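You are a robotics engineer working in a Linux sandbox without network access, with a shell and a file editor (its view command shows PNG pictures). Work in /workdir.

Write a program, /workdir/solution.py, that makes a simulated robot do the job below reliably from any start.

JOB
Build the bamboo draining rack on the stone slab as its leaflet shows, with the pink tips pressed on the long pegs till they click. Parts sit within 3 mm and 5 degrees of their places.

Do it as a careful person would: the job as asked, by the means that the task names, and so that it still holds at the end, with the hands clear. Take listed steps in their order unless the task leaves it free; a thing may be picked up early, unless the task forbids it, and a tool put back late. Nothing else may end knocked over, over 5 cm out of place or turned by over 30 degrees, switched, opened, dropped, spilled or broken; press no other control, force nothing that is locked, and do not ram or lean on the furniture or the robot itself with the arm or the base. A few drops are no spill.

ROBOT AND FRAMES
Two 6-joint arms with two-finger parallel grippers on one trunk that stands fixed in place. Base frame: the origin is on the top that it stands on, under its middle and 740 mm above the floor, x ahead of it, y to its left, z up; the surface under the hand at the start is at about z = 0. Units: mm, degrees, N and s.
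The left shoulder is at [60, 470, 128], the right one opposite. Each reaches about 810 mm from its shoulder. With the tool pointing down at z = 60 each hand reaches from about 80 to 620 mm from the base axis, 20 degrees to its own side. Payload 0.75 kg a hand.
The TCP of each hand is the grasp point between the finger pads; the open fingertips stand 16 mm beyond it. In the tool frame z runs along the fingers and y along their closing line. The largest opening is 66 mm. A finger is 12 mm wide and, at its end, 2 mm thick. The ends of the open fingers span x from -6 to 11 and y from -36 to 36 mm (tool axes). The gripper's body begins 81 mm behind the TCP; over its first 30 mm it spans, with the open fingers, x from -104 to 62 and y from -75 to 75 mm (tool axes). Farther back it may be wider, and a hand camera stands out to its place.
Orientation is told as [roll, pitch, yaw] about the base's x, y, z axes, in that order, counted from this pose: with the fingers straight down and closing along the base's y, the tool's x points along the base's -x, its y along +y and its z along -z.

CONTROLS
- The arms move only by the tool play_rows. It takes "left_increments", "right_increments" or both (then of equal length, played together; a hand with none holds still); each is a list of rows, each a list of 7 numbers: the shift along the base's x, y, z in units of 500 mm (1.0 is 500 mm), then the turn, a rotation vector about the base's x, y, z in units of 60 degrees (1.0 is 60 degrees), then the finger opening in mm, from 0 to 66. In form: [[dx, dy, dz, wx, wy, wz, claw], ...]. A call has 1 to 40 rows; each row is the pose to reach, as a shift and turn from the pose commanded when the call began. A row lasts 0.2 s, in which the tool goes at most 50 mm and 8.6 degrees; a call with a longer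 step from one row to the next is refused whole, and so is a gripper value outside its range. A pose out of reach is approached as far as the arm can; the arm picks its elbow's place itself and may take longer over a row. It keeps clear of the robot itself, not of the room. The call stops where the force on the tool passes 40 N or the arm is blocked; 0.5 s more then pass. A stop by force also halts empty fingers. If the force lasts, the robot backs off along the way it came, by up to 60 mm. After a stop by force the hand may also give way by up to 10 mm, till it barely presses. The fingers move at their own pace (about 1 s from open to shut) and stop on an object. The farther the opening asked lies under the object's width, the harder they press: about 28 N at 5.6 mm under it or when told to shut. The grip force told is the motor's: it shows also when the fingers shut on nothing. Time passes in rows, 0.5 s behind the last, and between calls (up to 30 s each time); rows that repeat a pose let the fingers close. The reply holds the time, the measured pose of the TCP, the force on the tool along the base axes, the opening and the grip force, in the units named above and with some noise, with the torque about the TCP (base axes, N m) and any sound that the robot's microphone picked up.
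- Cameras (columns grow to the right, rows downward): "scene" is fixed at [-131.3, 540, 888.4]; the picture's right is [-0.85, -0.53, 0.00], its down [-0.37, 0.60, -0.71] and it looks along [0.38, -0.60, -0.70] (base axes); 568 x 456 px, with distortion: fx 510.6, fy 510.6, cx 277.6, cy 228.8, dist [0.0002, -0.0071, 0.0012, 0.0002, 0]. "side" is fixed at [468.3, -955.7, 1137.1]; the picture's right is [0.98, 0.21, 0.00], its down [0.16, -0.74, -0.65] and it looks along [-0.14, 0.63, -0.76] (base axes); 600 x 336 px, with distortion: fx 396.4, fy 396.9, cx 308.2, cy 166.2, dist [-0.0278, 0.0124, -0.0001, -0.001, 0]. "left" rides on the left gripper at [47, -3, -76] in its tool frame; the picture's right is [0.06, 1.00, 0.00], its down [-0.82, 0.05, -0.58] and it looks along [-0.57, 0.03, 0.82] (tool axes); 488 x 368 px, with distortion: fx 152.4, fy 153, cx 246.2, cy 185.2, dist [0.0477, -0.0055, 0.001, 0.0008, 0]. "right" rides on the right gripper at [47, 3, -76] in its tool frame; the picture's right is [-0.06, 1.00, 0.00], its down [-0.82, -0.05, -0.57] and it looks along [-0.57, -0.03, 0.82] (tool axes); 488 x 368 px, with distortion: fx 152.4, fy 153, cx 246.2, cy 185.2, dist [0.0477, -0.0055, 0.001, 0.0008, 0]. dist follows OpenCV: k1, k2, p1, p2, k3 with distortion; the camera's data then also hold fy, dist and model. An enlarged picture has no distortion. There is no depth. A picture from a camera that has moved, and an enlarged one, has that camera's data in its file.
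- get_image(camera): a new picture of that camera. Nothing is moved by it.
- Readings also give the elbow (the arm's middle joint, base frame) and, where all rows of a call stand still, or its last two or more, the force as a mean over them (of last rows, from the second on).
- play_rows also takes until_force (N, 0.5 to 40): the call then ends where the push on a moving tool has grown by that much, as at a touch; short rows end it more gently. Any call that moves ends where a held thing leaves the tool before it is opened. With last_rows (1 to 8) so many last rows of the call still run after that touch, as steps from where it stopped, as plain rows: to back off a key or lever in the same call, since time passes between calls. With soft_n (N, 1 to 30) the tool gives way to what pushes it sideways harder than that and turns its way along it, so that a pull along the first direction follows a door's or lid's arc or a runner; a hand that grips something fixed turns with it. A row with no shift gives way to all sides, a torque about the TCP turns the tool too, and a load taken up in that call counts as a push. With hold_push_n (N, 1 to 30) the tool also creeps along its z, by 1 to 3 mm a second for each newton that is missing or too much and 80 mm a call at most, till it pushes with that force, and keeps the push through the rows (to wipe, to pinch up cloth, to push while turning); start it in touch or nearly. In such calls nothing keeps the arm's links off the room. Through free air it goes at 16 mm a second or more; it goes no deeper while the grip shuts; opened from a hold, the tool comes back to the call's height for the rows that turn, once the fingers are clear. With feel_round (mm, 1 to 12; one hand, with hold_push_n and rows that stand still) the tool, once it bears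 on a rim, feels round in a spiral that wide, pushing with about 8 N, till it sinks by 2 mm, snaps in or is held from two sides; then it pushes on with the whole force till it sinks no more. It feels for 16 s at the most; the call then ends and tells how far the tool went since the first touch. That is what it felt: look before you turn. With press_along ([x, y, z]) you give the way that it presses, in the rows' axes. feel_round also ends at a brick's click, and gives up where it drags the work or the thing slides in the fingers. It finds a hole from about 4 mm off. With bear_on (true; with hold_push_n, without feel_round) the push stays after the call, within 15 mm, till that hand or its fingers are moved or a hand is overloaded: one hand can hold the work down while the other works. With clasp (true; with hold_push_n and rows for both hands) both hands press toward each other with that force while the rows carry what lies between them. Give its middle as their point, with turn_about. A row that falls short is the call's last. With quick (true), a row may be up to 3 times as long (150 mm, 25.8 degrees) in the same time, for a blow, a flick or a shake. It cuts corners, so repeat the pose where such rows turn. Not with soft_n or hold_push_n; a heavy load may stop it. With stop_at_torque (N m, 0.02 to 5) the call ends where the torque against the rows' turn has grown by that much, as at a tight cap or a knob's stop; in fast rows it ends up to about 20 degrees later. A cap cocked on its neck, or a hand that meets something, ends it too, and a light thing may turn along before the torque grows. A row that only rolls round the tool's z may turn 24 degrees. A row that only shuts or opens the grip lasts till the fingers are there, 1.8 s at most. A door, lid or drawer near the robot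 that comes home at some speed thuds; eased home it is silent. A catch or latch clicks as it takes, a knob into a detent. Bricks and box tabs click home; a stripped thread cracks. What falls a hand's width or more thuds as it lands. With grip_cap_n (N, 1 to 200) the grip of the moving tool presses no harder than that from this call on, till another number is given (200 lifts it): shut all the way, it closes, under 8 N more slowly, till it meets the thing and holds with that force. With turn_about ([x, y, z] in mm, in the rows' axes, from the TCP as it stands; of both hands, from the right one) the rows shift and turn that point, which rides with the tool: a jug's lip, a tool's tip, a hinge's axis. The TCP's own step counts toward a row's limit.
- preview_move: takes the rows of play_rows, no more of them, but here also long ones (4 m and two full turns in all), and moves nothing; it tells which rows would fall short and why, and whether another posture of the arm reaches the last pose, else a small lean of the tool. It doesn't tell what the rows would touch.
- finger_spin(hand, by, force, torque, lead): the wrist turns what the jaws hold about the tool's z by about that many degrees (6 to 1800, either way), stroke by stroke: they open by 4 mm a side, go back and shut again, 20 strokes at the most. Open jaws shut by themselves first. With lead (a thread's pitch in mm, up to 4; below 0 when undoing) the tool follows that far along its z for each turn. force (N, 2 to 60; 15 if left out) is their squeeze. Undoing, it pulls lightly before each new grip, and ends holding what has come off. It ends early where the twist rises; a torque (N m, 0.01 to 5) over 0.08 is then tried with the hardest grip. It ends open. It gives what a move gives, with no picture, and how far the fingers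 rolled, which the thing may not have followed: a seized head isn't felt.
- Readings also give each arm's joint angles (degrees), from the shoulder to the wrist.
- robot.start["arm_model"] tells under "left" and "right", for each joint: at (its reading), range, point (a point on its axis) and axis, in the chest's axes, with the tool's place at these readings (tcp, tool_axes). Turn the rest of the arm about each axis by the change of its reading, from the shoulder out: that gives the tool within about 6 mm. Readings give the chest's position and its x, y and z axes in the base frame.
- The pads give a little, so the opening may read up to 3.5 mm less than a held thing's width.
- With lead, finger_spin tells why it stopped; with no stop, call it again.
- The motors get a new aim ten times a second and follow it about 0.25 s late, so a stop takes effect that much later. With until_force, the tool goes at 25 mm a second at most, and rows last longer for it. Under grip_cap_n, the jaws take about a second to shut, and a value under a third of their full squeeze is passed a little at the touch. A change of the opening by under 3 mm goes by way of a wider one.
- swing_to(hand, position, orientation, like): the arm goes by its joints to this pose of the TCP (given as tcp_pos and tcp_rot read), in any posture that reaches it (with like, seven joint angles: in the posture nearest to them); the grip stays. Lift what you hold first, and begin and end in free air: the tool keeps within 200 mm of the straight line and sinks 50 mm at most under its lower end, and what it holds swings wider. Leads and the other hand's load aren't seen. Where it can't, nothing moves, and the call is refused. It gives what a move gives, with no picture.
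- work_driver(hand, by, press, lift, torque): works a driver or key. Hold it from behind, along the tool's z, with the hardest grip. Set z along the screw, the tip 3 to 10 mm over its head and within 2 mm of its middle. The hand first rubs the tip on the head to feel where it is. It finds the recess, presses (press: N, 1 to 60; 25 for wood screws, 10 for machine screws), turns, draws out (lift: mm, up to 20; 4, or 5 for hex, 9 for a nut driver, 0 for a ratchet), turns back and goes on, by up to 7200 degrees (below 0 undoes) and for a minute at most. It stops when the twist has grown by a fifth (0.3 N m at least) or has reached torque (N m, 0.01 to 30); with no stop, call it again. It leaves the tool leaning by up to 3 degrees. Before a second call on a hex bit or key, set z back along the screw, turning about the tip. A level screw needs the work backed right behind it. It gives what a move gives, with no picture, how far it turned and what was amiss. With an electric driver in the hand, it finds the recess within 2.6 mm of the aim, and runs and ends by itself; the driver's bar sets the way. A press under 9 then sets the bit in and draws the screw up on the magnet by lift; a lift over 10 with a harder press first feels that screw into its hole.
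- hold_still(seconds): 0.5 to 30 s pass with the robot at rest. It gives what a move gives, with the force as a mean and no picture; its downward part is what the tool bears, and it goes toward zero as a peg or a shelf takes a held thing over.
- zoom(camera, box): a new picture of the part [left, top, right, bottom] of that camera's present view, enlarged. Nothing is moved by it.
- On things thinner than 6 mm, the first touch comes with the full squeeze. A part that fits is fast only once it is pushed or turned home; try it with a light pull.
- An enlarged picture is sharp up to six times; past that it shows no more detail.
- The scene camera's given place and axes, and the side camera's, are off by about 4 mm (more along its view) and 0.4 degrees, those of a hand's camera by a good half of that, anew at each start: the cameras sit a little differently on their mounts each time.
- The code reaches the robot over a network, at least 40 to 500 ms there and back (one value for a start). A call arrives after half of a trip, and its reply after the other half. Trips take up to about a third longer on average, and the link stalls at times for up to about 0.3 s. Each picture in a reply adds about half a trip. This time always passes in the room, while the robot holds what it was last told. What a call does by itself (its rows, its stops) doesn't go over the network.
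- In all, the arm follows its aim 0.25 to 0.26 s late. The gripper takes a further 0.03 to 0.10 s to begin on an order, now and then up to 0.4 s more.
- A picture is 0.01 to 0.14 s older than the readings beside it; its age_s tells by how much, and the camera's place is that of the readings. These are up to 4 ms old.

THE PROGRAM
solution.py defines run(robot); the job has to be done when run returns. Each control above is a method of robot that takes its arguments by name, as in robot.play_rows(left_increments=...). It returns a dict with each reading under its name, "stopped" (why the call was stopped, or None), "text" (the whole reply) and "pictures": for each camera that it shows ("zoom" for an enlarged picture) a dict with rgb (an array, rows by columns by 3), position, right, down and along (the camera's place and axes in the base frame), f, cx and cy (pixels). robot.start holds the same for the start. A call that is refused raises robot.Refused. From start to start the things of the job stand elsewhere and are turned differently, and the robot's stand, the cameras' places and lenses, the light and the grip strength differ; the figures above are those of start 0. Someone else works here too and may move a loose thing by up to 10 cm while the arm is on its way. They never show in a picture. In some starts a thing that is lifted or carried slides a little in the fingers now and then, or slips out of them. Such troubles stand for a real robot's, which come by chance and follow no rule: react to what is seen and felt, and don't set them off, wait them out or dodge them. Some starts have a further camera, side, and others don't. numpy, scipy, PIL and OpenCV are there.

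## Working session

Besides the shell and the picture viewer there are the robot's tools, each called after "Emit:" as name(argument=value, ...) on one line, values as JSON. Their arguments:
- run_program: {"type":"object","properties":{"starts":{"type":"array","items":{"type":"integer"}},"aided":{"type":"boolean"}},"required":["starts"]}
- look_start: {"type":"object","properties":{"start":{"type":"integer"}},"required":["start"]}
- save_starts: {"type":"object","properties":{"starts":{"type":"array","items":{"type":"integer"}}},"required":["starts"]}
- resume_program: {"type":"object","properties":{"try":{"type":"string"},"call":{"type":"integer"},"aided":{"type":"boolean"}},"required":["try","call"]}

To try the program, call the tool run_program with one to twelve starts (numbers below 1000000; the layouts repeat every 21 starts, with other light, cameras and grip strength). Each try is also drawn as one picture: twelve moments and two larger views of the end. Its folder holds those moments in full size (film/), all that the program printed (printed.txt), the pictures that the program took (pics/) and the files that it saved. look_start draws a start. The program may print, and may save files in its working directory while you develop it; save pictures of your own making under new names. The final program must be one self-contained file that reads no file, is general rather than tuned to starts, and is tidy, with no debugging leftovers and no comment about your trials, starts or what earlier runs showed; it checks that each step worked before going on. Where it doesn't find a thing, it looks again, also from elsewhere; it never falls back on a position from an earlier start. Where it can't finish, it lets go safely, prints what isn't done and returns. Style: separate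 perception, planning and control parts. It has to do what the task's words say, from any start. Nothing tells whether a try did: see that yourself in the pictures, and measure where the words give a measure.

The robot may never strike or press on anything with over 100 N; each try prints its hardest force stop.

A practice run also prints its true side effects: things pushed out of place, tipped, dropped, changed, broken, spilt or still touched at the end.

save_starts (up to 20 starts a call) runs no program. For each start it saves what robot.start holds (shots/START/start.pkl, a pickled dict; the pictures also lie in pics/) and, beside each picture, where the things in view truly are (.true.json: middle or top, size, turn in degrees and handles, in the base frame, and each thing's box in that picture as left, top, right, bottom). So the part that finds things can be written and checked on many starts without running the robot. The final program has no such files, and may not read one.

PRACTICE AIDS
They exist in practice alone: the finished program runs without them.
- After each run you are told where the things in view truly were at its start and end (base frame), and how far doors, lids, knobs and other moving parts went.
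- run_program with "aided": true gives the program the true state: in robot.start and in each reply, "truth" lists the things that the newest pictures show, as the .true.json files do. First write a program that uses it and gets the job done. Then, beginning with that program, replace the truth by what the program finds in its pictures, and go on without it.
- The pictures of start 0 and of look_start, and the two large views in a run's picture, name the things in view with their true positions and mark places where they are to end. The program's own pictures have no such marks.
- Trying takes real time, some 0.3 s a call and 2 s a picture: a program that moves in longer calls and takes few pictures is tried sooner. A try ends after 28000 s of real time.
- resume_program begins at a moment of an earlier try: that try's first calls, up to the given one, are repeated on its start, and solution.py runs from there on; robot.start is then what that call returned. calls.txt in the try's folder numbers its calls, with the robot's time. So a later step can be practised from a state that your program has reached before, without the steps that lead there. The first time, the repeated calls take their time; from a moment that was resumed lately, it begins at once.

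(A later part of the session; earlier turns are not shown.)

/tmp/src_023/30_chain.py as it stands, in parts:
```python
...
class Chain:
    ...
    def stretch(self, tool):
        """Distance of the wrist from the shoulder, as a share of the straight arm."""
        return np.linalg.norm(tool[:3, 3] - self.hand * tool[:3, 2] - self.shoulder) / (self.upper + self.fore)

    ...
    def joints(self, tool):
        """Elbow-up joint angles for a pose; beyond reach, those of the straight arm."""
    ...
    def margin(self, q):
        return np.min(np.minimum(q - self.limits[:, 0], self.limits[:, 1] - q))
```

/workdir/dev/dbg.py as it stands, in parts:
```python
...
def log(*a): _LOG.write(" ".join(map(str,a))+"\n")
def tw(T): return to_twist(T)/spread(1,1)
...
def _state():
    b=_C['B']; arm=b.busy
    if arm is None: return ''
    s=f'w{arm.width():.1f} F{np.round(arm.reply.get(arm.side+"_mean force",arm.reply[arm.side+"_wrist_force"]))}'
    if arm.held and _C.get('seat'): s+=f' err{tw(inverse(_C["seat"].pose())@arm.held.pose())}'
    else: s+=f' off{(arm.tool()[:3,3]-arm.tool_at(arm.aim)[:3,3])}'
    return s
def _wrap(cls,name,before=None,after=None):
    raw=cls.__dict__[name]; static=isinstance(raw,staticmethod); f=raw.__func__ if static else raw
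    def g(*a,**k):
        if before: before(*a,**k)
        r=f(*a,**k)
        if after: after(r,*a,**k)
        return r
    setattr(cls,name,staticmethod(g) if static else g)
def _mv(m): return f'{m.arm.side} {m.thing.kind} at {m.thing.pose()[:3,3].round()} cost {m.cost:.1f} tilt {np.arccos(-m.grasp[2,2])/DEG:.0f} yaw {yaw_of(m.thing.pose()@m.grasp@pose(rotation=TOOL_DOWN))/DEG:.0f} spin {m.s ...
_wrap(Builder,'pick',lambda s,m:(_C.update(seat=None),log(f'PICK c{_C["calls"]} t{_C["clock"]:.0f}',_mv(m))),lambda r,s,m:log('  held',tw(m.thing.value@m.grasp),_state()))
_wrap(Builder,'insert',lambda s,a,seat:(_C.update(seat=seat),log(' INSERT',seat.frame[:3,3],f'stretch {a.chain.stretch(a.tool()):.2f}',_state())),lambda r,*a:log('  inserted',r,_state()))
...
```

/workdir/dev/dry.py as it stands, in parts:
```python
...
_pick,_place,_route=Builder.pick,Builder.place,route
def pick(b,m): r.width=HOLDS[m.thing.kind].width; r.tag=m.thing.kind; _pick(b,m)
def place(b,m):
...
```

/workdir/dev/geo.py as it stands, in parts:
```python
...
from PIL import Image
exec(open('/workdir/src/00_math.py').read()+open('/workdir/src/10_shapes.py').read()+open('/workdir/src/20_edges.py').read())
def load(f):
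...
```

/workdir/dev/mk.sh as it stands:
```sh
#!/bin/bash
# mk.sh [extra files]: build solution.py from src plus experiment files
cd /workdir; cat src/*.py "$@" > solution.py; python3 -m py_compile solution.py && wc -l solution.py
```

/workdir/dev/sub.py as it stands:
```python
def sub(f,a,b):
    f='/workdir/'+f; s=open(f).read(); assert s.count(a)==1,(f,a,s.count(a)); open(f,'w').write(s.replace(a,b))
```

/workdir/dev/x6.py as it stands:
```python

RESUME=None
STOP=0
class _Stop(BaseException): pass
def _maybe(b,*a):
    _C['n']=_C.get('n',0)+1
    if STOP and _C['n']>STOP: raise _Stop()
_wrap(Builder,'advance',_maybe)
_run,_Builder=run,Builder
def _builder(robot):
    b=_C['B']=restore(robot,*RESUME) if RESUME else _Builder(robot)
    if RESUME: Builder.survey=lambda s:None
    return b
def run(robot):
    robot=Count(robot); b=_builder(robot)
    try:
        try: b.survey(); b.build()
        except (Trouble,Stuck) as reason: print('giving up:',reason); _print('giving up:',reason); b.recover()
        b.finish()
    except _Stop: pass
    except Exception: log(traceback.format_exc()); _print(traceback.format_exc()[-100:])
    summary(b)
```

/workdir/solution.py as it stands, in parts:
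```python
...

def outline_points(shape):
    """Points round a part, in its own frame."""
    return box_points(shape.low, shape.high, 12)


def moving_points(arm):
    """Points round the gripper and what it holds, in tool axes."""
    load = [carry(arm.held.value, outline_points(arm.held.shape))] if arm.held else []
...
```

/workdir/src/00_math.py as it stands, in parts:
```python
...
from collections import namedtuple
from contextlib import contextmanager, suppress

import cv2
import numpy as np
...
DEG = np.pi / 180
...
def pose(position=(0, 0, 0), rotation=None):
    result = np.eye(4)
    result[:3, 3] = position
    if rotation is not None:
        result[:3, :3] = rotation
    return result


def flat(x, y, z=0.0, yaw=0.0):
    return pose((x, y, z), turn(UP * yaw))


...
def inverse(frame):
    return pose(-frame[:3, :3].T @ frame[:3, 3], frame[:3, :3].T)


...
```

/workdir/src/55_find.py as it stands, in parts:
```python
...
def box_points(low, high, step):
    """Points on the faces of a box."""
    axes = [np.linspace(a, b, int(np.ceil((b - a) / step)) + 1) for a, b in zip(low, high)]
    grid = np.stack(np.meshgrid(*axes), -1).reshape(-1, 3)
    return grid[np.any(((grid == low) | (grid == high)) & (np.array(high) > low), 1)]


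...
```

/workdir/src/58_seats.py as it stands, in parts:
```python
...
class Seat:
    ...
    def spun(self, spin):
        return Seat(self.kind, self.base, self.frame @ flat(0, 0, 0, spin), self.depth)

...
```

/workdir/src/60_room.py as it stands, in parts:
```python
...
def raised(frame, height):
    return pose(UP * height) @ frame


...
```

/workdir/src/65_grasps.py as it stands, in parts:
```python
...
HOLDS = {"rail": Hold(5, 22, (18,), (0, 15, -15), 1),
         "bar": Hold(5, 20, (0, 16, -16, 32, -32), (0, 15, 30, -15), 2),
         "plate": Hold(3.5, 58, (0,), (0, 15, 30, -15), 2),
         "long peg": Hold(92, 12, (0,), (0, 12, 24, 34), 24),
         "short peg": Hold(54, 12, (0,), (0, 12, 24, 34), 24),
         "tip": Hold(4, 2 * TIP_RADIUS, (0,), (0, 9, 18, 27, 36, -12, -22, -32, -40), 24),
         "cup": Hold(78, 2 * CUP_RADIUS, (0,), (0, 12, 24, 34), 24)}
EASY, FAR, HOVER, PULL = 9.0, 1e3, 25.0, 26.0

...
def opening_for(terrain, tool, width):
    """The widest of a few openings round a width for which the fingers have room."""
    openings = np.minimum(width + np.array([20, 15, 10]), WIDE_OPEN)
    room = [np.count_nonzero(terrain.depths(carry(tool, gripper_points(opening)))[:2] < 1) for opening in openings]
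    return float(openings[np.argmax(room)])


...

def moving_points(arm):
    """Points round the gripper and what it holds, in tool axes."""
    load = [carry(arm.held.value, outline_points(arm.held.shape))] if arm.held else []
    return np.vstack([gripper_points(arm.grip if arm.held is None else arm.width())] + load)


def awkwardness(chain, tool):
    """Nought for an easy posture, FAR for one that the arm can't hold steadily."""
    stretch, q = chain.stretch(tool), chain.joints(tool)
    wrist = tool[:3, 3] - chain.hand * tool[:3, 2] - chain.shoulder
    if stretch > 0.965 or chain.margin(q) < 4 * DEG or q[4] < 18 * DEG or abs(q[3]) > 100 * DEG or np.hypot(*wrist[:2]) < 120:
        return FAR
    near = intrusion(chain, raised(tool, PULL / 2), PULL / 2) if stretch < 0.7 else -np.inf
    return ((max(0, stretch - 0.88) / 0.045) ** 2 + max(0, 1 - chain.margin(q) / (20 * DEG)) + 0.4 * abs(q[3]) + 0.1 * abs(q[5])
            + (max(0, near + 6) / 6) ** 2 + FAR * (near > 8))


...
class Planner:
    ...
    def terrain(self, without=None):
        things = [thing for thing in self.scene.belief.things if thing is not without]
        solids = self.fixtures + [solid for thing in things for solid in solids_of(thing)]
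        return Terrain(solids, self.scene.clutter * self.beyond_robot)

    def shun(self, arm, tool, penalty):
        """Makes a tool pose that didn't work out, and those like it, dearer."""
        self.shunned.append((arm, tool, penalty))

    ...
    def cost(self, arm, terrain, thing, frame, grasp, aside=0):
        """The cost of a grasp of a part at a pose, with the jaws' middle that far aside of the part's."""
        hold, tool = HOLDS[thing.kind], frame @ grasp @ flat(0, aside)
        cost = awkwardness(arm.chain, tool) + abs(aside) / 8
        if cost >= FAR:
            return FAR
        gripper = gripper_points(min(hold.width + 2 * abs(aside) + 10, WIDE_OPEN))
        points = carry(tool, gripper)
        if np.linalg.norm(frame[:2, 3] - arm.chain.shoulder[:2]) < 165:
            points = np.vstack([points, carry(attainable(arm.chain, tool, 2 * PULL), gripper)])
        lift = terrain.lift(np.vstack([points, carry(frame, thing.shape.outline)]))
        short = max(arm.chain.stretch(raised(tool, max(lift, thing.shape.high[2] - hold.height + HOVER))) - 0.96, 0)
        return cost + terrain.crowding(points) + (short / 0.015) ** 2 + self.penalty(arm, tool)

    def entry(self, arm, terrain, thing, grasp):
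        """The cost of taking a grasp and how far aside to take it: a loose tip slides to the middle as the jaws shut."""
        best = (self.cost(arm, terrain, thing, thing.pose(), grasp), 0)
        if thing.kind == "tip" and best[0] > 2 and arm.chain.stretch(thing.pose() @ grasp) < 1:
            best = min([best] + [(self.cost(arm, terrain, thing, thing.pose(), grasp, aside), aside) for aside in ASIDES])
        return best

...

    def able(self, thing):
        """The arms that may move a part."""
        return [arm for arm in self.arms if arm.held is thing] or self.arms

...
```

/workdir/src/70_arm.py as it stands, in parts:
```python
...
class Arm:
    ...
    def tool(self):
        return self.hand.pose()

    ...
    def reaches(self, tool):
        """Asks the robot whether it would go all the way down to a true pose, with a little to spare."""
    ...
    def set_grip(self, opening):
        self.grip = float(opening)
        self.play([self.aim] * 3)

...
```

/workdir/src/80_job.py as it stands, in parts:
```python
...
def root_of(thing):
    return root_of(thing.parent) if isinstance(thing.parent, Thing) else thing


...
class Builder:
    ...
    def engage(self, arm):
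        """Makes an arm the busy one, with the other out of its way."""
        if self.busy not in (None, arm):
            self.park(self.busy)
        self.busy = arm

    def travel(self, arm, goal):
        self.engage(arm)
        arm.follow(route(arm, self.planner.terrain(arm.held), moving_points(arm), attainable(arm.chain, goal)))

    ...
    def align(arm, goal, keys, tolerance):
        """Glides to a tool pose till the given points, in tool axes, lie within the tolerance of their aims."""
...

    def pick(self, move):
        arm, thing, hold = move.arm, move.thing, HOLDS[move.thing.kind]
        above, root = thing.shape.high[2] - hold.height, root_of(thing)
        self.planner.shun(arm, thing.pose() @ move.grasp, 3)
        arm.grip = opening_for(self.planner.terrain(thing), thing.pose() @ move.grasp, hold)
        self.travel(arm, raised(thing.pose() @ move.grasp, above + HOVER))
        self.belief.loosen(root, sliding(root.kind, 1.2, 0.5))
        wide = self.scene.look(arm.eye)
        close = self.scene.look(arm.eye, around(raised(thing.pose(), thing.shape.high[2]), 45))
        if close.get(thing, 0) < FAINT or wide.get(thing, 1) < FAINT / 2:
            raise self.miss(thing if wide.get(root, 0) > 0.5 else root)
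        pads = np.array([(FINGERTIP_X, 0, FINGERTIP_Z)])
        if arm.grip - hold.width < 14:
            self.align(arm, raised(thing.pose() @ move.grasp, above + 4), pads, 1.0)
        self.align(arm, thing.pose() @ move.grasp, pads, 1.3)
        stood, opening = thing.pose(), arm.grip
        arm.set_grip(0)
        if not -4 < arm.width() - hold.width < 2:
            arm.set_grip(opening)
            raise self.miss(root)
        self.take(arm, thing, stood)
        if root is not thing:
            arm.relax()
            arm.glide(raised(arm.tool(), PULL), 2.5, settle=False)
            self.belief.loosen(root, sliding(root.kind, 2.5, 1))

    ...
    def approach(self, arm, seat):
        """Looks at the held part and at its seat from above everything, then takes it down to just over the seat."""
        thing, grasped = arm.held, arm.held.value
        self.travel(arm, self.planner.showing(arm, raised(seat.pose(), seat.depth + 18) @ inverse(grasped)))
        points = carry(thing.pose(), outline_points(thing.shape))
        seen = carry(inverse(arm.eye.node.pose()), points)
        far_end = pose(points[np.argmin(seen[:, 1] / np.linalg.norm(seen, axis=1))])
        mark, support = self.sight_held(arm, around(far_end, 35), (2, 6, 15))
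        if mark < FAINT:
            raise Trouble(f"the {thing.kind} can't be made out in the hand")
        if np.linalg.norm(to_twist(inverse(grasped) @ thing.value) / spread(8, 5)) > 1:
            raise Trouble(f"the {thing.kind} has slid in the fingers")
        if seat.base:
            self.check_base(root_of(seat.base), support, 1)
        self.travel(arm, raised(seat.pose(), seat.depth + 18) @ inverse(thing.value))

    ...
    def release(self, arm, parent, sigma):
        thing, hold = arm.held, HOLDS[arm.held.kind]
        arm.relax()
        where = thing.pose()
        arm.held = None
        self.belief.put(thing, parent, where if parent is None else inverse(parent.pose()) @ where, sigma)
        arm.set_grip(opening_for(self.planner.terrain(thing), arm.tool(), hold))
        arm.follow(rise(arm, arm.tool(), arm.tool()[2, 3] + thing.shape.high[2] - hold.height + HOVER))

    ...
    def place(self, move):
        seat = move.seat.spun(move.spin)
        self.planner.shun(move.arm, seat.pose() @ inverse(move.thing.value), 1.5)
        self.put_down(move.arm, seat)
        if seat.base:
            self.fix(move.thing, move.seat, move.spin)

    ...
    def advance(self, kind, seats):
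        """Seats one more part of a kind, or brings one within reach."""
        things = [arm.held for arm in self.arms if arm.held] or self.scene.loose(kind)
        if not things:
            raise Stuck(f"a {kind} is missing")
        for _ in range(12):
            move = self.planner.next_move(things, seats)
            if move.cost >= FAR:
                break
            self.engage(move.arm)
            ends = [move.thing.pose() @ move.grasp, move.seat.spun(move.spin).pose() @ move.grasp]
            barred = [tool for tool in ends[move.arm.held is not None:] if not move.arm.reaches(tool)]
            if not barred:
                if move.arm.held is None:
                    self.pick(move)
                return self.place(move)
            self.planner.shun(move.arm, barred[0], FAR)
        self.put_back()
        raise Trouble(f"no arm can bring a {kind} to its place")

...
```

```bash
cd /workdir && python3 - <<'E'
exec(open('dev/sub.py').read())
f='src/65_grasps.py'
sub(f,'def moving_points(arm):','''@cache
def outline_points(shape):
    """Points round a part, in its own frame."""
    return box_points(shape.low, shape.high, 12)


def moving_points(arm):''')
sub(f,'thing.shape.outline)','outline_points(thing.shape))')
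sub(f,'EASY, FAR, HOVER, PULL = 9.0, 1e3, 25.0, 26.0','ASIDES = (10, -10, 19, -19)\nEASY, FAR, HOVER, PULL = 9.0, 1e3, 25.0, 26.0')
sub(f,'''    stretch, q = chain.stretch(tool), chain.joints(tool)
    wrist = tool[:3, 3] - chain.hand * tool[:3, 2] - chain.shoulder
    if stretch > 0.965 or chain.margin(q) < 4 * DEG or q[4] < 18 * DEG or abs(q[3]) > 100 * DEG or np.hypot(*wrist[:2]) < 120:
        return FAR
''','''    stretch, wrist = chain.stretch(tool), tool[:3, 3] - chain.hand * tool[:3, 2] - chain.shoulder
    if stretch > 0.965 or np.hypot(*wrist[:2]) < 120:
        return FAR
    q = chain.joints(tool)
    if chain.margin(q) < 4 * DEG or q[4] < 18 * DEG or abs(q[3]) > 100 * DEG:
        return FAR
''')
sub(f,'''        if thing.kind == "tip" and best[0] > 2 and arm.chain.stretch(thing.pose() @ grasp) < 1:''','''        if thing.kind == "tip" and best[0] > 2:''')
sub(f,'''    def able(self''','''    def pick_pose(self, move):
        """Where the tool stands to take the move's grasp."""
        where = move.thing.pose() @ move.grasp
        return where @ flat(0, self.entry(move.arm, self.terrain(move.thing), move.thing, move.grasp)[1])

    def able(self''')
sub('src/00_math.py','from contextlib import contextmanager, suppress\n','from contextlib import contextmanager, suppress\nfrom functools import cache\n')
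f='src/80_job.py'
sub(f,'''    def pick(self, move):
        arm, thing, hold = move.arm, move.thing, HOLDS[move.thing.kind]
        above, root = thing.shape.high[2] - hold.height, root_of(thing)
        self.planner.shun(arm, thing.pose() @ move.grasp, 3)
        arm.grip = opening_for(self.planner.terrain(thing), thing.pose() @ move.grasp, hold)
        self.travel(arm, raised(thing.pose() @ move.grasp, above + HOVER))
''','''    def pick(self, arm, thing, grasp):
        hold, root = HOLDS[thing.kind], root_of(thing)
        above, span = thing.shape.high[2] - hold.height, hold.width + 2 * abs(inverse(grasp)[1, 3])
        self.planner.shun(arm, thing.pose() @ grasp, 3)
        arm.grip = opening_for(self.planner.terrain(thing), thing.pose() @ grasp, span)
        self.travel(arm, raised(thing.pose() @ grasp, above + HOVER))
''')
sub(f,'''        if arm.grip - hold.width < 14:
            self.align(arm, raised(thing.pose() @ move.grasp, above + 4), pads, 1.0)
        self.align(arm, thing.pose() @ move.grasp, pads, 1.3)
''','''        if arm.grip - span < 14:
            self.align(arm, raised(thing.pose() @ grasp, above + 4), pads, 1.0)
        self.align(arm, thing.pose() @ grasp, pads, 1.3)
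''')
sub(f,'arm.set_grip(opening_for(self.planner.terrain(thing), arm.tool(), hold))','arm.set_grip(opening_for(self.planner.terrain(thing), arm.tool(), hold.width))')
sub(f,'''            self.engage(move.arm)
            ends = [move.thing.pose() @ move.grasp, move.seat.spun(move.spin).pose() @ move.grasp]
            barred = [tool for tool in ends[move.arm.held is not None:] if not move.arm.reaches(tool)]
            if not barred:
                if move.arm.held is None:
                    self.pick(move)
                return self.place(move)
            self.planner.shun(move.arm, barred[0], FAR)
''','''            arm, thing = move.arm, move.thing
            self.engage(arm)
            grasp = move.grasp if arm.held else self.planner.pick_grasp(move)
            ends = [move.seat.spun(move.spin).pose() @ move.grasp] + ([] if arm.held else [thing.pose() @ grasp])
            barred = [tool for tool in ends if not arm.reaches(tool)]
            if not barred:
                if not arm.held:
                    self.pick(arm, thing, grasp)
                return self.place(move)
            self.planner.shun(arm, barred[0], FAR)
''')
sub('src/65_grasps.py','''    def pick_pose(self, move):
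        """Where the tool stands to take the move's grasp."""
        where = move.thing.pose() @ move.grasp
        return where @ flat(0, self.entry(move.arm, self.terrain(move.thing), move.thing, move.grasp)[1])
''','''    def pick_grasp(self, move):
        """The tool's pose in the part's frame before the jaws shut."""
        return move.grasp @ flat(0, self.entry(move.arm, self.terrain(move.thing), move.thing, move.grasp)[1])
''')
sub('dev/dry.py',"def pick(b,m): r.width=HOLDS[m.thing.kind].width; r.tag=m.thing.kind; _pick(b,m)","def pick(b,a,t,g):\n    r.width=HOLDS[t.kind].width; r.tag=t.kind; _pick(b,a,t,g)\n    if abs(inverse(g)[1,3])>1: out.append(f'[{inverse(g)[1,3]:.0f}]')")
sub('dev/dbg.py',"""_wrap(Builder,'pick',lambda s,m:(_C.update(seat=None),log(f'PICK c{_C["calls"]} t{_C["clock"]:.0f}',_mv(m))),lambda r,s,m:log('  held',tw(m.thing.value@m.grasp),_state()))""",
"""_wrap(Planner,'pick_grasp',lambda s,m:_C.update(move=m))
_wrap(Builder,'pick',lambda s,a,t,g:(_C.update(seat=None),log(f'PICK c{_C["calls"]} t{_C["clock"]:.0f}',_mv(_C['move']),f'aside {inverse(g)[1,3]:.0f}')),lambda r,s,a,t,g:log('  held',tw(t.value@g),_state()))""")
E
python3 dev/dry.py 3 5 9 & python3 dev/dry.py 10 11 15; wait
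```

```text
3 r:r2t15 r2t0 b:r0t0 r2t15 l5t30 r3t15 p:l~0t0 r0t0 l:r0t0 r0t0 r0t0 r0t0 t:r1t0 r1t9 r4t9 r8t40 s:r0t12 r0t12 r0t0 r0t0 c:r0t12 33s rows3109 calls365 []
5 r:r1t0 r1t0 b:r2t30 r3t30 l3t15 l1t0 p:l~1t15 r0t0 l:r1t12 r0t12 r0t12 r0t0 t:r2t18 r2t9 r2t0 [-19] r6t12 s:r1t12 r0t12 r0t0 r0t0 c:r0t12 33s rows2944 calls360 []
9 r:r1t0 r1t15 b:r2t30 l2t0 l1t0 l1t0 p:l~1t0 r0t0 l:r0t12 r0t0 r0t12 r0t0 t:r2t0 r2t9 r2t0 [19] r12t22 s:r1t12 r1t12 r0t0 r1t0 c:r0t0 44s rows2975 calls360 []
10 r:r1t0 r2t0 b:r0t0 r2t0 l3t15 l1t0 p:l~1t0 r0t0 l:r1t12 r0t12 r0t12 r0t0 t:r2t18 r2t9 [10] r5t9 r83t40 s:r0t12 r0t12 r0t0 r0t0 c:r0t0 44s rows3030 calls361 ['tip:hit20', 'tip:hit23']
11 r:r6t0 r1t0 b:r0t0 r6t30 l3t15 l1t0 p:l~1t0 r0t0 l:r1t12 r0t12 r0t12 r0t0 t:r2t9 r2t18 [10] r5t9 [-19] r9t40 s:r1t12 r1t12 r0t0 r0t0 c:r0t0 44s rows2922 calls361 []
15 r:r3t0 r1t0 b:r0t0 r2t0 l3t15 l1t0 p:l~1t0 r0t0 l:r1t12 r0t12 r0t12 r0t0 t:r2t18 r1t9 r3t18 [-10] r8t40 s:r0t12 r0t12 r0t0 r0t0 c:r0t0 31s rows3088 calls365 []
```

```bash
cd /workdir && sed -i 's/^STOP=.*/STOP=2/' dev/x6.py && dev/mk.sh dev/dbg.py dev/x6.py
```

```text
2460 solution.py
```

Emit:
run_program(starts=[3], aided=true)

```text
start 3: the program ran to its end; ended at 275 s after 141 calls; force stops 0; side effects: none; picture: runs/027_start3/film.png
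truly, at the start (base frame, mm): drip slab middle [141.0, -187.0, 11.0], turned -165.0 degrees; notched rail middle [387.0, -15.0, 19.0], turned -92.0 degrees; notched rail middle [482.0, -127.0, 19.0], turned -91.0 degrees; cross bar middle [231.0, 112.0, 10.0], turned -177.0 degrees; cross bar middle [274.0, 168.0, 10.0], turned -3.0 degrees; cross bar middle [331.0, 45.0, 10.0], turned -1.0 degrees; cross bar middle [141.0, 38.0, 10.0], turned 165.0 degrees; long peg middle [319.0, -347.0, 69.0], turned -92.0 degrees; long peg middle [360.0, -349.0, 69.0], turned -92.0 degrees; long peg middle [401.0, -350.0, 69.0], turned -92.0 degrees; long peg middle [442.0, -351.0, 69.0], turned -92.0 degrees; short peg middle [317.0, -391.0, 46.0], turned -92.0 degrees; short peg middle [358.0, -393.0, 46.0], turned -92.0 degrees; short peg middle [399.0, -394.0, 46.0], turned -92.0 degrees; short peg middle [440.0, -395.0, 46.0], turned -92.0 degrees; cup plate middle [460.0, 129.0, 7.0], turned 5.0 degrees
truly, at the end (base frame, mm): drip slab middle [141.0, -187.0, 11.0], turned -165.0 degrees; notched rail middle [127.0, -139.0, 33.0], turned -165.0 degrees; notched rail middle [154.0, -236.0, 33.0], turned -165.0 degrees; cross bar middle [231.0, 112.0, 10.0], turned -177.0 degrees; cross bar middle [274.0, 168.0, 10.0], turned -3.0 degrees; cross bar middle [331.0, 45.0, 10.0], turned -1.0 degrees; cross bar middle [141.0, 38.0, 10.0], turned 165.0 degrees; long peg middle [319.0, -347.0, 69.0], turned -92.0 degrees; long peg middle [360.0, -349.0, 69.0], turned -92.0 degrees; long peg middle [401.0, -350.0, 69.0], turned -92.0 degrees; long peg middle [442.0, -351.0, 69.0], turned -92.0 degrees; short peg middle [317.0, -391.0, 46.0], turned -92.0 degrees; short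 peg middle [358.0, -393.0, 46.0], turned -92.0 degrees; short peg middle [399.0, -394.0, 46.0], turned -92.0 degrees; short peg middle [440.0, -395.0, 46.0], turned -92.0 degrees; cup plate middle [460.0, 129.0, 7.0], turned 5.0 degrees
open: {'bar': 4, 'plate': 1, 'long peg': 4, 'tip': 4, 'short peg': 4, 'cup': 1} 141 275
```

```bash
cd /workdir && python3 - <<'E'
exec(open('dev/sub.py').read())
sub('src/65_grasps.py','EASY, FAR, HOVER, PULL = 9.0, 1e3, 25.0, 26.0','EASY, RISKY, FAR = 9.0, 45.0, 1e3\nHOVER, PULL = 25.0, 26.0')
sub('src/80_job.py','if move.cost >= FAR:','if move.cost >= RISKY:')
E
sed -i 's/^STOP=.*/STOP=0/' dev/x6.py && dev/mk.sh dev/dbg.py dev/x6.py; free -m | head -2; df -h /workdir | tail -1
```

```text
2461 solution.py
               total        used        free      shared  buff/cache   available
Mem:            3987         369        3623          13         228        3617
/dev/vda        252G  3.8G   78G   5% /
```

Emit:
run_program(starts=[11,12,13,14,15,16,17,18,19,9], aided=true)

```text
start 11: the program ran to its end; ended at 1318 s after 733 calls; force stops 0; side effects: none; picture: runs/028_start11/film.png
truly, at the start (base frame, mm): drip slab middle [306.0, -132.0, 11.0], turned -92.0 degrees; notched rail middle [436.0, -113.0, 19.0], turned -91.0 degrees; notched rail middle [477.0, -135.0, 19.0], turned -90.0 degrees; cross bar middle [175.0, 227.0, 10.0], turned 29.0 degrees; cross bar middle [331.0, 129.0, 10.0], turned 6.0 degrees; cross bar middle [121.0, -112.0, 10.0], turned 35.0 degrees; cross bar middle [280.0, 172.0, 10.0], turned 6.0 degrees; long peg middle [181.0, -355.0, 69.0], turned -85.0 degrees; long peg middle [222.0, -352.0, 69.0], turned -85.0 degrees; long peg middle [262.0, -348.0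, 69.0], turned -85.0 degrees; long peg middle [303.0, -345.0, 69.0], turned -85.0 degrees; short peg middle [184.0, -399.0, 46.0], turned -85.0 degrees; short peg middle [225.0, -396.0, 46.0], turned -85.0 degrees; short peg middle [266.0, -392.0, 46.0], turned -85.0 degrees; short peg middle [307.0, -389.0, 46.0], turned -85.0 degrees; cup plate middle [450.0, 145.0, 7.0], turned 3.0 degrees
truly, at the end (base frame, mm): drip slab middle [306.0, -132.0, 11.0], turned -92.0 degrees; notched rail middle [356.0, -134.0, 33.0], turned -92.0 degrees; notched rail middle [256.0, -130.0, 33.0], turned -92.0 degrees; cross bar middle [309.0, -42.0, 34.0], turned 88.0 degrees; cross bar middle [307.0, -87.0, 34.0], turned 88.0 degrees; cross bar middle [305.0, -132.0, 34.0], turned 88.0 degrees; cross bar middle [311.0, 3.0, 34.0], turned -92.0 degrees; long peg middle [361.0, 1.0, 83.0], turned -45.0 degrees; long peg middle [359.0, -44.0, 83.0], turned -31.0 degrees; long peg middle [260.0, 4.0, 83.0], turned -18.0 degrees; long peg middle [259.0, -40.0, 83.0], turned -29.0 degrees; short peg middle [255.0, -130.0, 60.0], turned -34.0 degrees; short peg middle [355.0, -134.0, 60.0], turned -16.0 degrees; short peg middle [357.0, -89.0, 60.0], turned -2.0 degrees; short peg middle [257.0, -85.0, 60.0], turned -1.0 degrees; cup plate middle [302.0, -228.0, 45.0], turned 88.0 degrees
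open: {} 733 1318

start 12: the program ran to its end; ended at 28 s after 21 calls; force stops 0; side effects: none; picture: runs/028_start12/film.png
truly, at the start (base frame, mm): drip slab middle [303.0, -134.0, 11.0], turned -86.0 degrees; notched rail middle [430.0, -157.0, 19.0], turned -92.0 degrees; notched rail middle [477.0, -135.0, 19.0], turned -90.0 degrees; cross bar middle [154.0, 184.0, 10.0], turned -136.0 degrees; cross bar middle [272.0, 120.0, 10.0], turned -168.0 degrees; cross bar middle [140.0, -132.0, 10.0], turned 164.0 degrees; cross bar middle [344.0, 135.0, 10.0], turned -2.0 degrees; long peg middle [235.0, -355.0, 69.0], turned -95.0 degrees; long peg middle [276.0, -359.0, 69.0], turned -95.0 degrees; long peg middle [317.0, -363.0, 69.0], turned -95.0 degrees; long peg middle [358.0, -366.0, 69.0], turned -95.0 degrees; short peg middle [231.0, -399.0, 46.0], turned -95.0 degrees; short peg middle [272.0, -403.0, 46.0], turned -95.0 degrees; short peg middle [313.0, -406.0, 46.0], turned -95.0 degrees; short peg middle [354.0, -410.0, 46.0], turned -95.0 degrees; cup plate middle [458.0, 125.0, 7.0], turned 3.0 degrees
truly, at the end (base frame, mm): drip slab middle [303.0, -134.0, 11.0], turned -86.0 degrees; notched rail middle [430.0, -157.0, 19.0], turned -92.0 degrees; notched rail middle [477.0, -135.0, 19.0], turned -90.0 degrees; cross bar middle [154.0, 184.0, 10.0], turned -136.0 degrees; cross bar middle [272.0, 120.0, 10.0], turned -168.0 degrees; cross bar middle [140.0, -132.0, 10.0], turned 164.0 degrees; cross bar middle [344.0, 135.0, 10.0], turned -2.0 degrees; long peg middle [235.0, -355.0, 69.0], turned -95.0 degrees; long peg middle [276.0, -359.0, 69.0], turned -95.0 degrees; long peg middle [317.0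, -363.0, 69.0], turned -95.0 degrees; long peg middle [358.0, -366.0, 69.0], turned -95.0 degrees; short peg middle [231.0, -399.0, 46.0], turned -95.0 degrees; short peg middle [272.0, -403.0, 46.0], turned -95.0 degrees; short peg middle [313.0, -406.0, 46.0], turned -95.0 degrees; short peg middle [354.0, -410.0, 46.0], turned -95.0 degrees; cup plate middle [458.0, 125.0, 7.0], turned 3.0 degrees
giving up: the right arm fell short of its aim
open: {'rail': 2, 'bar': 4, 'plate': 1, 'long peg': 4, 'tip': 4, 'short peg': 4, 'cup': 1} 21 28

start 13: the program ran to its end; ended at 1255 s after 678 calls; force stops 0; side effects: none; picture: runs/028_start13/film.png
truly, at the start (base frame, mm): drip slab middle [310.0, -129.0, 11.0], turned -90.0 degrees; notched rail middle [430.0, -143.0, 19.0], turned -92.0 degrees; notched rail middle [494.0, -153.0, 19.0], turned -89.0 degrees; cross bar middle [137.0, 213.0, 10.0], turned -155.0 degrees; cross bar middle [259.0, 164.0, 10.0], turned 22.0 degrees; cross bar middle [104.0, 12.0, 10.0], turned -163.0 degrees; cross bar middle [401.0, 140.0, 10.0], turned 13.0 degrees; long peg middle [185.0, -324.0, 69.0], turned -104.0 degrees; long peg middle [224.0, -333.0, 69.0], turned -104.0 degrees; long peg middle [264.0, -343.0, 69.0], turned -104.0 degrees; long peg middle [304.0, -353.0, 69.0], turned -104.0 degrees; short peg middle [174.0, -367.0, 46.0], turned -104.0 degrees; short peg middle [214.0, -376.0, 46.0], turned -104.0 degrees; short peg middle [254.0, -386.0, 46.0], turned -104.0 degrees; short peg middle [294.0, -395.0, 46.0], turned -104.0 degrees; cup plate middle [522.0, 166.0, 7.0], turned -82.0 degrees
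truly, at the end (base frame, mm): drip slab middle [310.0, -129.0, 11.0], turned -90.0 degrees; notched rail middle [360.0, -129.0, 33.0], turned -90.0 degrees; notched rail middle [260.0, -129.0, 33.0], turned -90.0 degrees; cross bar middle [310.0, -39.0, 34.0], turned -90.0 degrees; cross bar middle [310.0, 6.0, 34.0], turned 90.0 degrees; cross bar middle [310.0, -129.0, 34.0], turned 90.0 degrees; cross bar middle [310.0, -84.0, 34.0], turned 90.0 degrees; long peg middle [360.0, 6.0, 83.0], turned -57.0 degrees; long peg middle [260.0, 6.0, 83.0], turned -43.0 degrees; long peg middle [360.0, -39.0, 83.0], turned -30.0 degrees; long peg middle [260.0, -39.0, 83.0], turned -45.0 degrees; short peg middle [260.0, -129.0, 60.0], turned -74.0 degrees; short peg middle [360.0, -129.0, 60.0], turned -12.0 degrees; short peg middle [360.0, -84.0, 60.0], turned 0.0 degrees; short peg middle [260.0, -84.0, 60.0], turned -33.0 degrees; cup plate middle [311.0, -224.0, 45.0], turned 90.0 degrees
open: {} 678 1255

start 14: the program ran to its end; ended at 1274 s after 730 calls; force stops 0; side effects: none; picture: runs/028_start14/film.png
truly, at the start (base frame, mm): drip slab middle [315.0, -140.0, 11.0], turned -89.0 degrees; notched rail middle [437.0, -126.0, 19.0], turned -89.0 degrees; notched rail middle [490.0, -112.0, 19.0], turned -88.0 degrees; cross bar middle [235.0, 142.0, 10.0], turned 0.0 degrees; cross bar middle [336.0, 127.0, 10.0], turned 6.0 degrees; cross bar middle [155.0, 59.0, 10.0], turned -160.0 degrees; cross bar middle [411.0, 123.0, 10.0], turned -1.0 degrees; long peg middle [274.0, -359.0, 69.0], turned -118.0 degrees; long peg middle [310.0, -378.0, 69.0], turned -118.0 degrees; long peg middle [346.0, -397.0, 69.0], turned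 -118.0 degrees; long peg middle [382.0, -416.0, 69.0], turned -118.0 degrees; short peg middle [253.0, -398.0, 46.0], turned -118.0 degrees; short peg middle [289.0, -417.0, 46.0], turned -118.0 degrees; short peg middle [326.0, -436.0, 46.0], turned -118.0 degrees; short peg middle [362.0, -455.0, 46.0], turned -118.0 degrees; cup plate middle [522.0, 161.0, 7.0], turned -118.0 degrees
truly, at the end (base frame, mm): drip slab middle [315.0, -140.0, 11.0], turned -89.0 degrees; notched rail middle [365.0, -140.0, 33.0], turned -90.0 degrees; notched rail middle [265.0, -141.0, 33.0], turned -90.0 degrees; cross bar middle [315.0, -140.0, 34.0], turned 91.0 degrees; cross bar middle [314.0, -50.0, 34.0], turned 91.0 degrees; cross bar middle [315.0, -95.0, 34.0], turned -89.0 degrees; cross bar middle [314.0, -5.0, 34.0], turned -90.0 degrees; long peg middle [364.0, -4.0, 83.0], turned -42.0 degrees; long peg middle [364.0, -49.0, 83.0], turned -38.0 degrees; long peg middle [264.0, -5.0, 83.0], turned -42.0 degrees; long peg middle [264.0, -50.0, 83.0], turned -34.0 degrees; short peg middle [365.0, -94.0, 60.0], turned -13.0 degrees; short peg middle [264.0, -96.0, 60.0], turned -13.0 degrees; short peg middle [365.0, -139.0, 60.0], turned -30.0 degrees; short peg middle [265.0, -140.0, 60.0], turned -43.0 degrees; cup plate middle [315.0, -236.0, 45.0], turned 91.0 degrees
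open: {} 730 1274

start 15: the program ran to its end; ended at 446 s after 292 calls; force stops 0; side effects: none; picture: runs/028_start15/film.png
truly, at the start (base frame, mm): drip slab middle [300.0, -135.0, 11.0], turned -90.0 degrees; notched rail middle [428.0, -139.0, 19.0], turned -91.0 degrees; notched rail middle [476.0, -119.0, 19.0], turned -91.0 degrees; cross bar middle [125.0, 136.0, 10.0], turned 156.0 degrees; cross bar middle [191.0, 39.0, 10.0], turned 180.0 degrees; cross bar middle [126.0, -127.0, 10.0], turned -17.0 degrees; cross bar middle [294.0, 128.0, 10.0], turned 4.0 degrees; long peg middle [254.0, -384.0, 69.0], turned -84.0 degrees; long peg middle [295.0, -380.0, 69.0], turned -84.0 degrees; long peg middle [335.0, -375.0, 69.0], turned -84.0 degrees; long peg middle [376.0, -370.0, 69.0], turned -84.0 degrees; short peg middle [259.0, -428.0, 46.0], turned -84.0 degrees; short peg middle [300.0, -423.0, 46.0], turned -84.0 degrees; short peg middle [340.0, -419.0, 46.0], turned -84.0 degrees; short peg middle [381.0, -414.0, 46.0], turned -84.0 degrees; cup plate middle [505.0, 173.0, 7.0], turned -166.0 degrees
truly, at the end (base frame, mm): drip slab middle [300.0, -135.0, 11.0], turned -90.0 degrees; notched rail middle [350.0, -135.0, 33.0], turned -90.0 degrees; notched rail middle [250.0, -135.0, 33.0], turned -90.0 degrees; cross bar middle [125.0, 136.0, 10.0], turned 156.0 degrees; cross bar middle [257.0, -24.0, 48.0], turned 132.0 degrees; cross bar middle [300.0, -134.0, 34.0], turned -90.0 degrees; cross bar middle [294.0, 128.0, 10.0], turned 4.0 degrees; long peg middle [254.0, -384.0, 69.0], turned -84.0 degrees; long peg middle [295.0, -380.0, 69.0], turned -84.0 degrees; long peg middle [335.0, -375.0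, 69.0], turned -84.0 degrees; long peg middle [376.0, -370.0, 69.0], turned -84.0 degrees; short peg middle [259.0, -428.0, 46.0], turned -84.0 degrees; short peg middle [300.0, -423.0, 46.0], turned -84.0 degrees; short peg middle [340.0, -419.0, 46.0], turned -84.0 degrees; short peg middle [381.0, -414.0, 46.0], turned -84.0 degrees; cup plate middle [505.0, 173.0, 7.0], turned -166.0 degrees
giving up: a bar can't be found
open: {'bar': 3, 'plate': 1, 'long peg': 4, 'tip': 4, 'short peg': 4, 'cup': 1} 292 446

start 16: the program ran to its end; ended at 1335 s after 672 calls; force stops 0; side effects: none; picture: runs/028_start16/film.png
truly, at the start (base frame, mm): drip slab middle [300.0, -135.0, 11.0], turned -90.0 degrees; notched rail middle [425.0, -126.0, 19.0], turned -93.0 degrees; notched rail middle [491.0, -142.0, 19.0], turned -94.0 degrees; cross bar middle [255.0, 174.0, 10.0], turned 8.0 degrees; cross bar middle [126.0, 44.0, 10.0], turned -136.0 degrees; cross bar middle [305.0, 120.0, 10.0], turned 2.0 degrees; cross bar middle [374.0, 141.0, 10.0], turned -5.0 degrees; long peg middle [250.0, -374.0, 69.0], turned -105.0 degrees; long peg middle [289.0, -384.0, 69.0], turned -105.0 degrees; long peg middle [329.0, -394.0, 69.0], turned -105.0 degrees; long peg middle [369.0, -405.0, 69.0], turned -105.0 degrees; short peg middle [239.0, -416.0, 46.0], turned -105.0 degrees; short peg middle [278.0, -427.0, 46.0], turned -105.0 degrees; short peg middle [318.0, -437.0, 46.0], turned -105.0 degrees; short peg middle [358.0, -447.0, 46.0], turned -105.0 degrees; cup plate middle [516.0, 189.0, 7.0], turned -157.0 degrees
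truly, at the end (base frame, mm): drip slab middle [300.0, -135.0, 11.0], turned -90.0 degrees; notched rail middle [350.0, -135.0, 33.0], turned -90.0 degrees; notched rail middle [250.0, -135.0, 33.0], turned -90.0 degrees; cross bar middle [300.0, -45.0, 34.0], turned 90.0 degrees; cross bar middle [300.0, -135.0, 34.0], turned 90.0 degrees; cross bar middle [300.0, -90.0, 34.0], turned 90.0 degrees; cross bar middle [300.0, 0.0, 34.0], turned 90.0 degrees; long peg middle [349.0, 0.0, 83.0], turned -44.0 degrees; long peg middle [249.0, 0.0, 83.0], turned -29.0 degrees; long peg middle [350.0, -45.0, 83.0], turned -30.0 degrees; long peg middle [250.0, -45.0, 83.0], turned -31.0 degrees; short peg middle [250.0, -90.0, 60.0], turned -13.0 degrees; short peg middle [349.0, -90.0, 60.0], turned -13.0 degrees; short peg middle [249.0, -135.0, 60.0], turned -30.0 degrees; short peg middle [350.0, -135.0, 60.0], turned -14.0 degrees; cup plate middle [299.0, -230.0, 45.0], turned 90.0 degrees
open: {} 672 1335

start 17: the program ran to its end; ended at 19 s after 18 calls; force stops 0; side effects: none; picture: runs/028_start17/film.png
truly, at the start (base frame, mm): drip slab middle [299.0, -142.0, 11.0], turned -92.0 degrees; notched rail middle [427.0, -150.0, 19.0], turned -86.0 degrees; notched rail middle [488.0, -115.0, 19.0], turned -88.0 degrees; cross bar middle [234.0, 139.0, 10.0], turned 8.0 degrees; cross bar middle [282.0, 130.0, 10.0], turned 0.0 degrees; cross bar middle [405.0, 114.0, 10.0], turned 16.0 degrees; cross bar middle [151.0, 10.0, 10.0], turned -18.0 degrees; long peg middle [202.0, -353.0, 69.0], turned -86.0 degrees; long peg middle [243.0, -350.0, 69.0], turned -86.0 degrees; long peg middle [284.0, -347.0, 69.0], turned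 -86.0 degrees; long peg middle [325.0, -344.0, 69.0], turned -86.0 degrees; short peg middle [205.0, -397.0, 46.0], turned -86.0 degrees; short peg middle [246.0, -394.0, 46.0], turned -86.0 degrees; short peg middle [287.0, -391.0, 46.0], turned -86.0 degrees; short peg middle [328.0, -388.0, 46.0], turned -86.0 degrees; cup plate middle [527.0, 149.0, 7.0], turned 80.0 degrees
truly, at the end (base frame, mm): drip slab middle [299.0, -142.0, 11.0], turned -92.0 degrees; notched rail middle [427.0, -150.0, 19.0], turned -86.0 degrees; notched rail middle [488.0, -115.0, 19.0], turned -88.0 degrees; cross bar middle [234.0, 139.0, 10.0], turned 8.0 degrees; cross bar middle [282.0, 130.0, 10.0], turned 0.0 degrees; cross bar middle [405.0, 114.0, 10.0], turned 16.0 degrees; cross bar middle [151.0, 10.0, 10.0], turned -18.0 degrees; long peg middle [202.0, -353.0, 69.0], turned -86.0 degrees; long peg middle [243.0, -350.0, 69.0], turned -86.0 degrees; long peg middle [284.0, -347.0, 69.0], turned -86.0 degrees; long peg middle [325.0, -344.0, 69.0], turned -86.0 degrees; short peg middle [205.0, -397.0, 46.0], turned -86.0 degrees; short peg middle [246.0, -394.0, 46.0], turned -86.0 degrees; short peg middle [287.0, -391.0, 46.0], turned -86.0 degrees; short peg middle [328.0, -388.0, 46.0], turned -86.0 degrees; cup plate middle [527.0, 149.0, 7.0], turned 80.0 degrees
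giving up: a move of the right arm was refused: it found no way there; nothing moved
open: {'rail': 2, 'bar': 4, 'plate': 1, 'long peg': 4, 'tip': 4, 'short peg': 4, 'cup': 1} 17 19

start 18: the program ran to its end; ended at 29 s after 21 calls; force stops 0; side effects: none; picture: runs/028_start18/film.png
truly, at the start (base frame, mm): drip slab middle [282.0, -145.0, 11.0], turned -91.0 degrees; notched rail middle [398.0, -112.0, 19.0], turned -90.0 degrees; notched rail middle [457.0, -154.0, 19.0], turned -87.0 degrees; cross bar middle [149.0, -47.0, 10.0], turned 165.0 degrees; cross bar middle [203.0, 131.0, 10.0], turned -150.0 degrees; cross bar middle [305.0, 173.0, 10.0], turned -9.0 degrees; cross bar middle [417.0, 158.0, 10.0], turned -6.0 degrees; long peg middle [248.0, -341.0, 69.0], turned -91.0 degrees; long peg middle [289.0, -342.0, 69.0], turned -91.0 degrees; long peg middle [330.0, -343.0, 69.0], turned -91.0 degrees; long peg middle [371.0, -343.0, 69.0], turned -91.0 degrees; short peg middle [247.0, -385.0, 46.0], turned -91.0 degrees; short peg middle [288.0, -386.0, 46.0], turned -91.0 degrees; short peg middle [329.0, -387.0, 46.0], turned -91.0 degrees; short peg middle [370.0, -387.0, 46.0], turned -91.0 degrees; cup plate middle [508.0, 148.0, 7.0], turned -22.0 degrees
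truly, at the end (base frame, mm): drip slab middle [282.0, -145.0, 11.0], turned -91.0 degrees; notched rail middle [398.0, -112.0, 19.0], turned -90.0 degrees; notched rail middle [457.0, -154.0, 19.0], turned -87.0 degrees; cross bar middle [149.0, -47.0, 10.0], turned 165.0 degrees; cross bar middle [203.0, 131.0, 10.0], turned -150.0 degrees; cross bar middle [305.0, 173.0, 10.0], turned -9.0 degrees; cross bar middle [417.0, 158.0, 10.0], turned -6.0 degrees; long peg middle [248.0, -341.0, 69.0], turned -91.0 degrees; long peg middle [289.0, -342.0, 69.0], turned -91.0 degrees; long peg middle [330.0, -343.0, 69.0], turned -91.0 degrees; long peg middle [371.0, -343.0, 69.0], turned -91.0 degrees; short peg middle [247.0, -385.0, 46.0], turned -91.0 degrees; short peg middle [288.0, -386.0, 46.0], turned -91.0 degrees; short peg middle [329.0, -387.0, 46.0], turned -91.0 degrees; short peg middle [370.0, -387.0, 46.0], turned -91.0 degrees; cup plate middle [508.0, 148.0, 7.0], turned -22.0 degrees
giving up: the right arm fell short of its aim
open: {'rail': 2, 'bar': 4, 'plate': 1, 'long peg': 4, 'tip': 4, 'short peg': 4, 'cup': 1} 21 29

start 19: the program ran to its end; ended at 1248 s after 708 calls; force stops 0; side effects: none; picture: runs/028_start19/film.png
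truly, at the start (base frame, mm): drip slab middle [274.0, -131.0, 11.0], turned -92.0 degrees; notched rail middle [402.0, -117.0, 19.0], turned -91.0 degrees; notched rail middle [468.0, -49.0, 19.0], turned 96.0 degrees; cross bar middle [206.0, 162.0, 10.0], turned -5.0 degrees; cross bar middle [258.0, 172.0, 10.0], turned 8.0 degrees; cross bar middle [352.0, 141.0, 10.0], turned -1.0 degrees; cross bar middle [91.0, -10.0, 10.0], turned -178.0 degrees; long peg middle [256.0, -345.0, 69.0], turned -95.0 degrees; long peg middle [297.0, -349.0, 69.0], turned -95.0 degrees; long peg middle [338.0, -352.0, 69.0], turned -95.0 degrees; long peg middle [379.0, -355.0, 69.0], turned -95.0 degrees; short peg middle [253.0, -389.0, 46.0], turned -95.0 degrees; short peg middle [294.0, -392.0, 46.0], turned -95.0 degrees; short peg middle [334.0, -396.0, 46.0], turned -95.0 degrees; short peg middle [375.0, -399.0, 46.0], turned -95.0 degrees; cup plate middle [499.0, 189.0, 7.0], turned -87.0 degrees
truly, at the end (base frame, mm): drip slab middle [274.0, -131.0, 11.0], turned -92.0 degrees; notched rail middle [323.0, -133.0, 33.0], turned -92.0 degrees; notched rail middle [223.0, -129.0, 33.0], turned -92.0 degrees; cross bar middle [273.0, -131.0, 34.0], turned 88.0 degrees; cross bar middle [275.0, -86.0, 34.0], turned -92.0 degrees; cross bar middle [276.0, -41.0, 34.0], turned 88.0 degrees; cross bar middle [278.0, 4.0, 34.0], turned 88.0 degrees; long peg middle [328.0, 2.0, 83.0], turned -44.0 degrees; long peg middle [226.0, -39.0, 83.0], turned -50.0 degrees; long peg middle [326.0, -43.0, 83.0], turned -12.0 degrees; long peg middle [228.0, 6.0, 83.0], turned -16.0 degrees; short peg middle [325.0, -88.0, 60.0], turned -14.0 degrees; short peg middle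 [225.0, -84.0, 60.0], turned -16.0 degrees; short peg middle [223.0, -129.0, 60.0], turned -29.0 degrees; short peg middle [323.0, -133.0, 60.0], turned -32.0 degrees; cup plate middle [270.0, -226.0, 45.0], turned 88.0 degrees
open: {} 708 1248

start 9: the program ran to its end; ended at 1348 s after 674 calls; force stops 0; side effects: none; picture: runs/028_start9/film.png
truly, at the start (base frame, mm): drip slab middle [165.0, -107.0, 11.0], turned -86.0 degrees; notched rail middle [407.0, -180.0, 19.0], turned -79.0 degrees; notched rail middle [477.0, -135.0, 19.0], turned -90.0 degrees; cross bar middle [185.0, 219.0, 10.0], turned 159.0 degrees; cross bar middle [265.0, 207.0, 10.0], turned -169.0 degrees; cross bar middle [327.0, 103.0, 10.0], turned 0.0 degrees; cross bar middle [381.0, 129.0, 10.0], turned 15.0 degrees; long peg middle [162.0, -334.0, 69.0], turned -82.0 degrees; long peg middle [203.0, -329.0, 69.0], turned -82.0 degrees; long peg middle [244.0, -323.0, 69.0], turned -82.0 degrees; long peg middle [284.0, -317.0, 69.0], turned -82.0 degrees; short peg middle [168.0, -378.0, 46.0], turned -82.0 degrees; short peg middle [209.0, -372.0, 46.0], turned -82.0 degrees; short peg middle [249.0, -367.0, 46.0], turned -82.0 degrees; short peg middle [290.0, -361.0, 46.0], turned -82.0 degrees; cup plate middle [458.0, 149.0, 7.0], turned 1.0 degrees
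truly, at the end (base frame, mm): drip slab middle [165.0, -107.0, 11.0], turned -86.0 degrees; notched rail middle [215.0, -104.0, 33.0], turned -86.0 degrees; notched rail middle [115.0, -110.0, 33.0], turned -86.0 degrees; cross bar middle [156.0, 28.0, 34.0], turned -86.0 degrees; cross bar middle [162.0, -62.0, 34.0], turned 94.0 degrees; cross bar middle [165.0, -107.0, 34.0], turned 94.0 degrees; cross bar middle [159.0, -18.0, 34.0], turned 94.0 degrees; long peg middle [206.0, 31.0, 83.0], turned -25.0 degrees; long peg middle [109.0, -21.0, 83.0], turned 4.0 degrees; long peg middle [209.0, -14.0, 83.0], turned -26.0 degrees; long peg middle [106.0, 25.0, 83.0], turned -53.0 degrees; short peg middle [115.0, -111.0, 60.0], turned -28.0 degrees; short peg middle [215.0, -104.0, 60.0], turned -10.0 degrees; short peg middle [212.0, -59.0, 60.0], turned 6.0 degrees; short peg middle [112.0, -66.0, 60.0], turned -10.0 degrees; cup plate middle [171.0, -202.0, 45.0], turned -86.0 degrees
open: {} 674 1348
```

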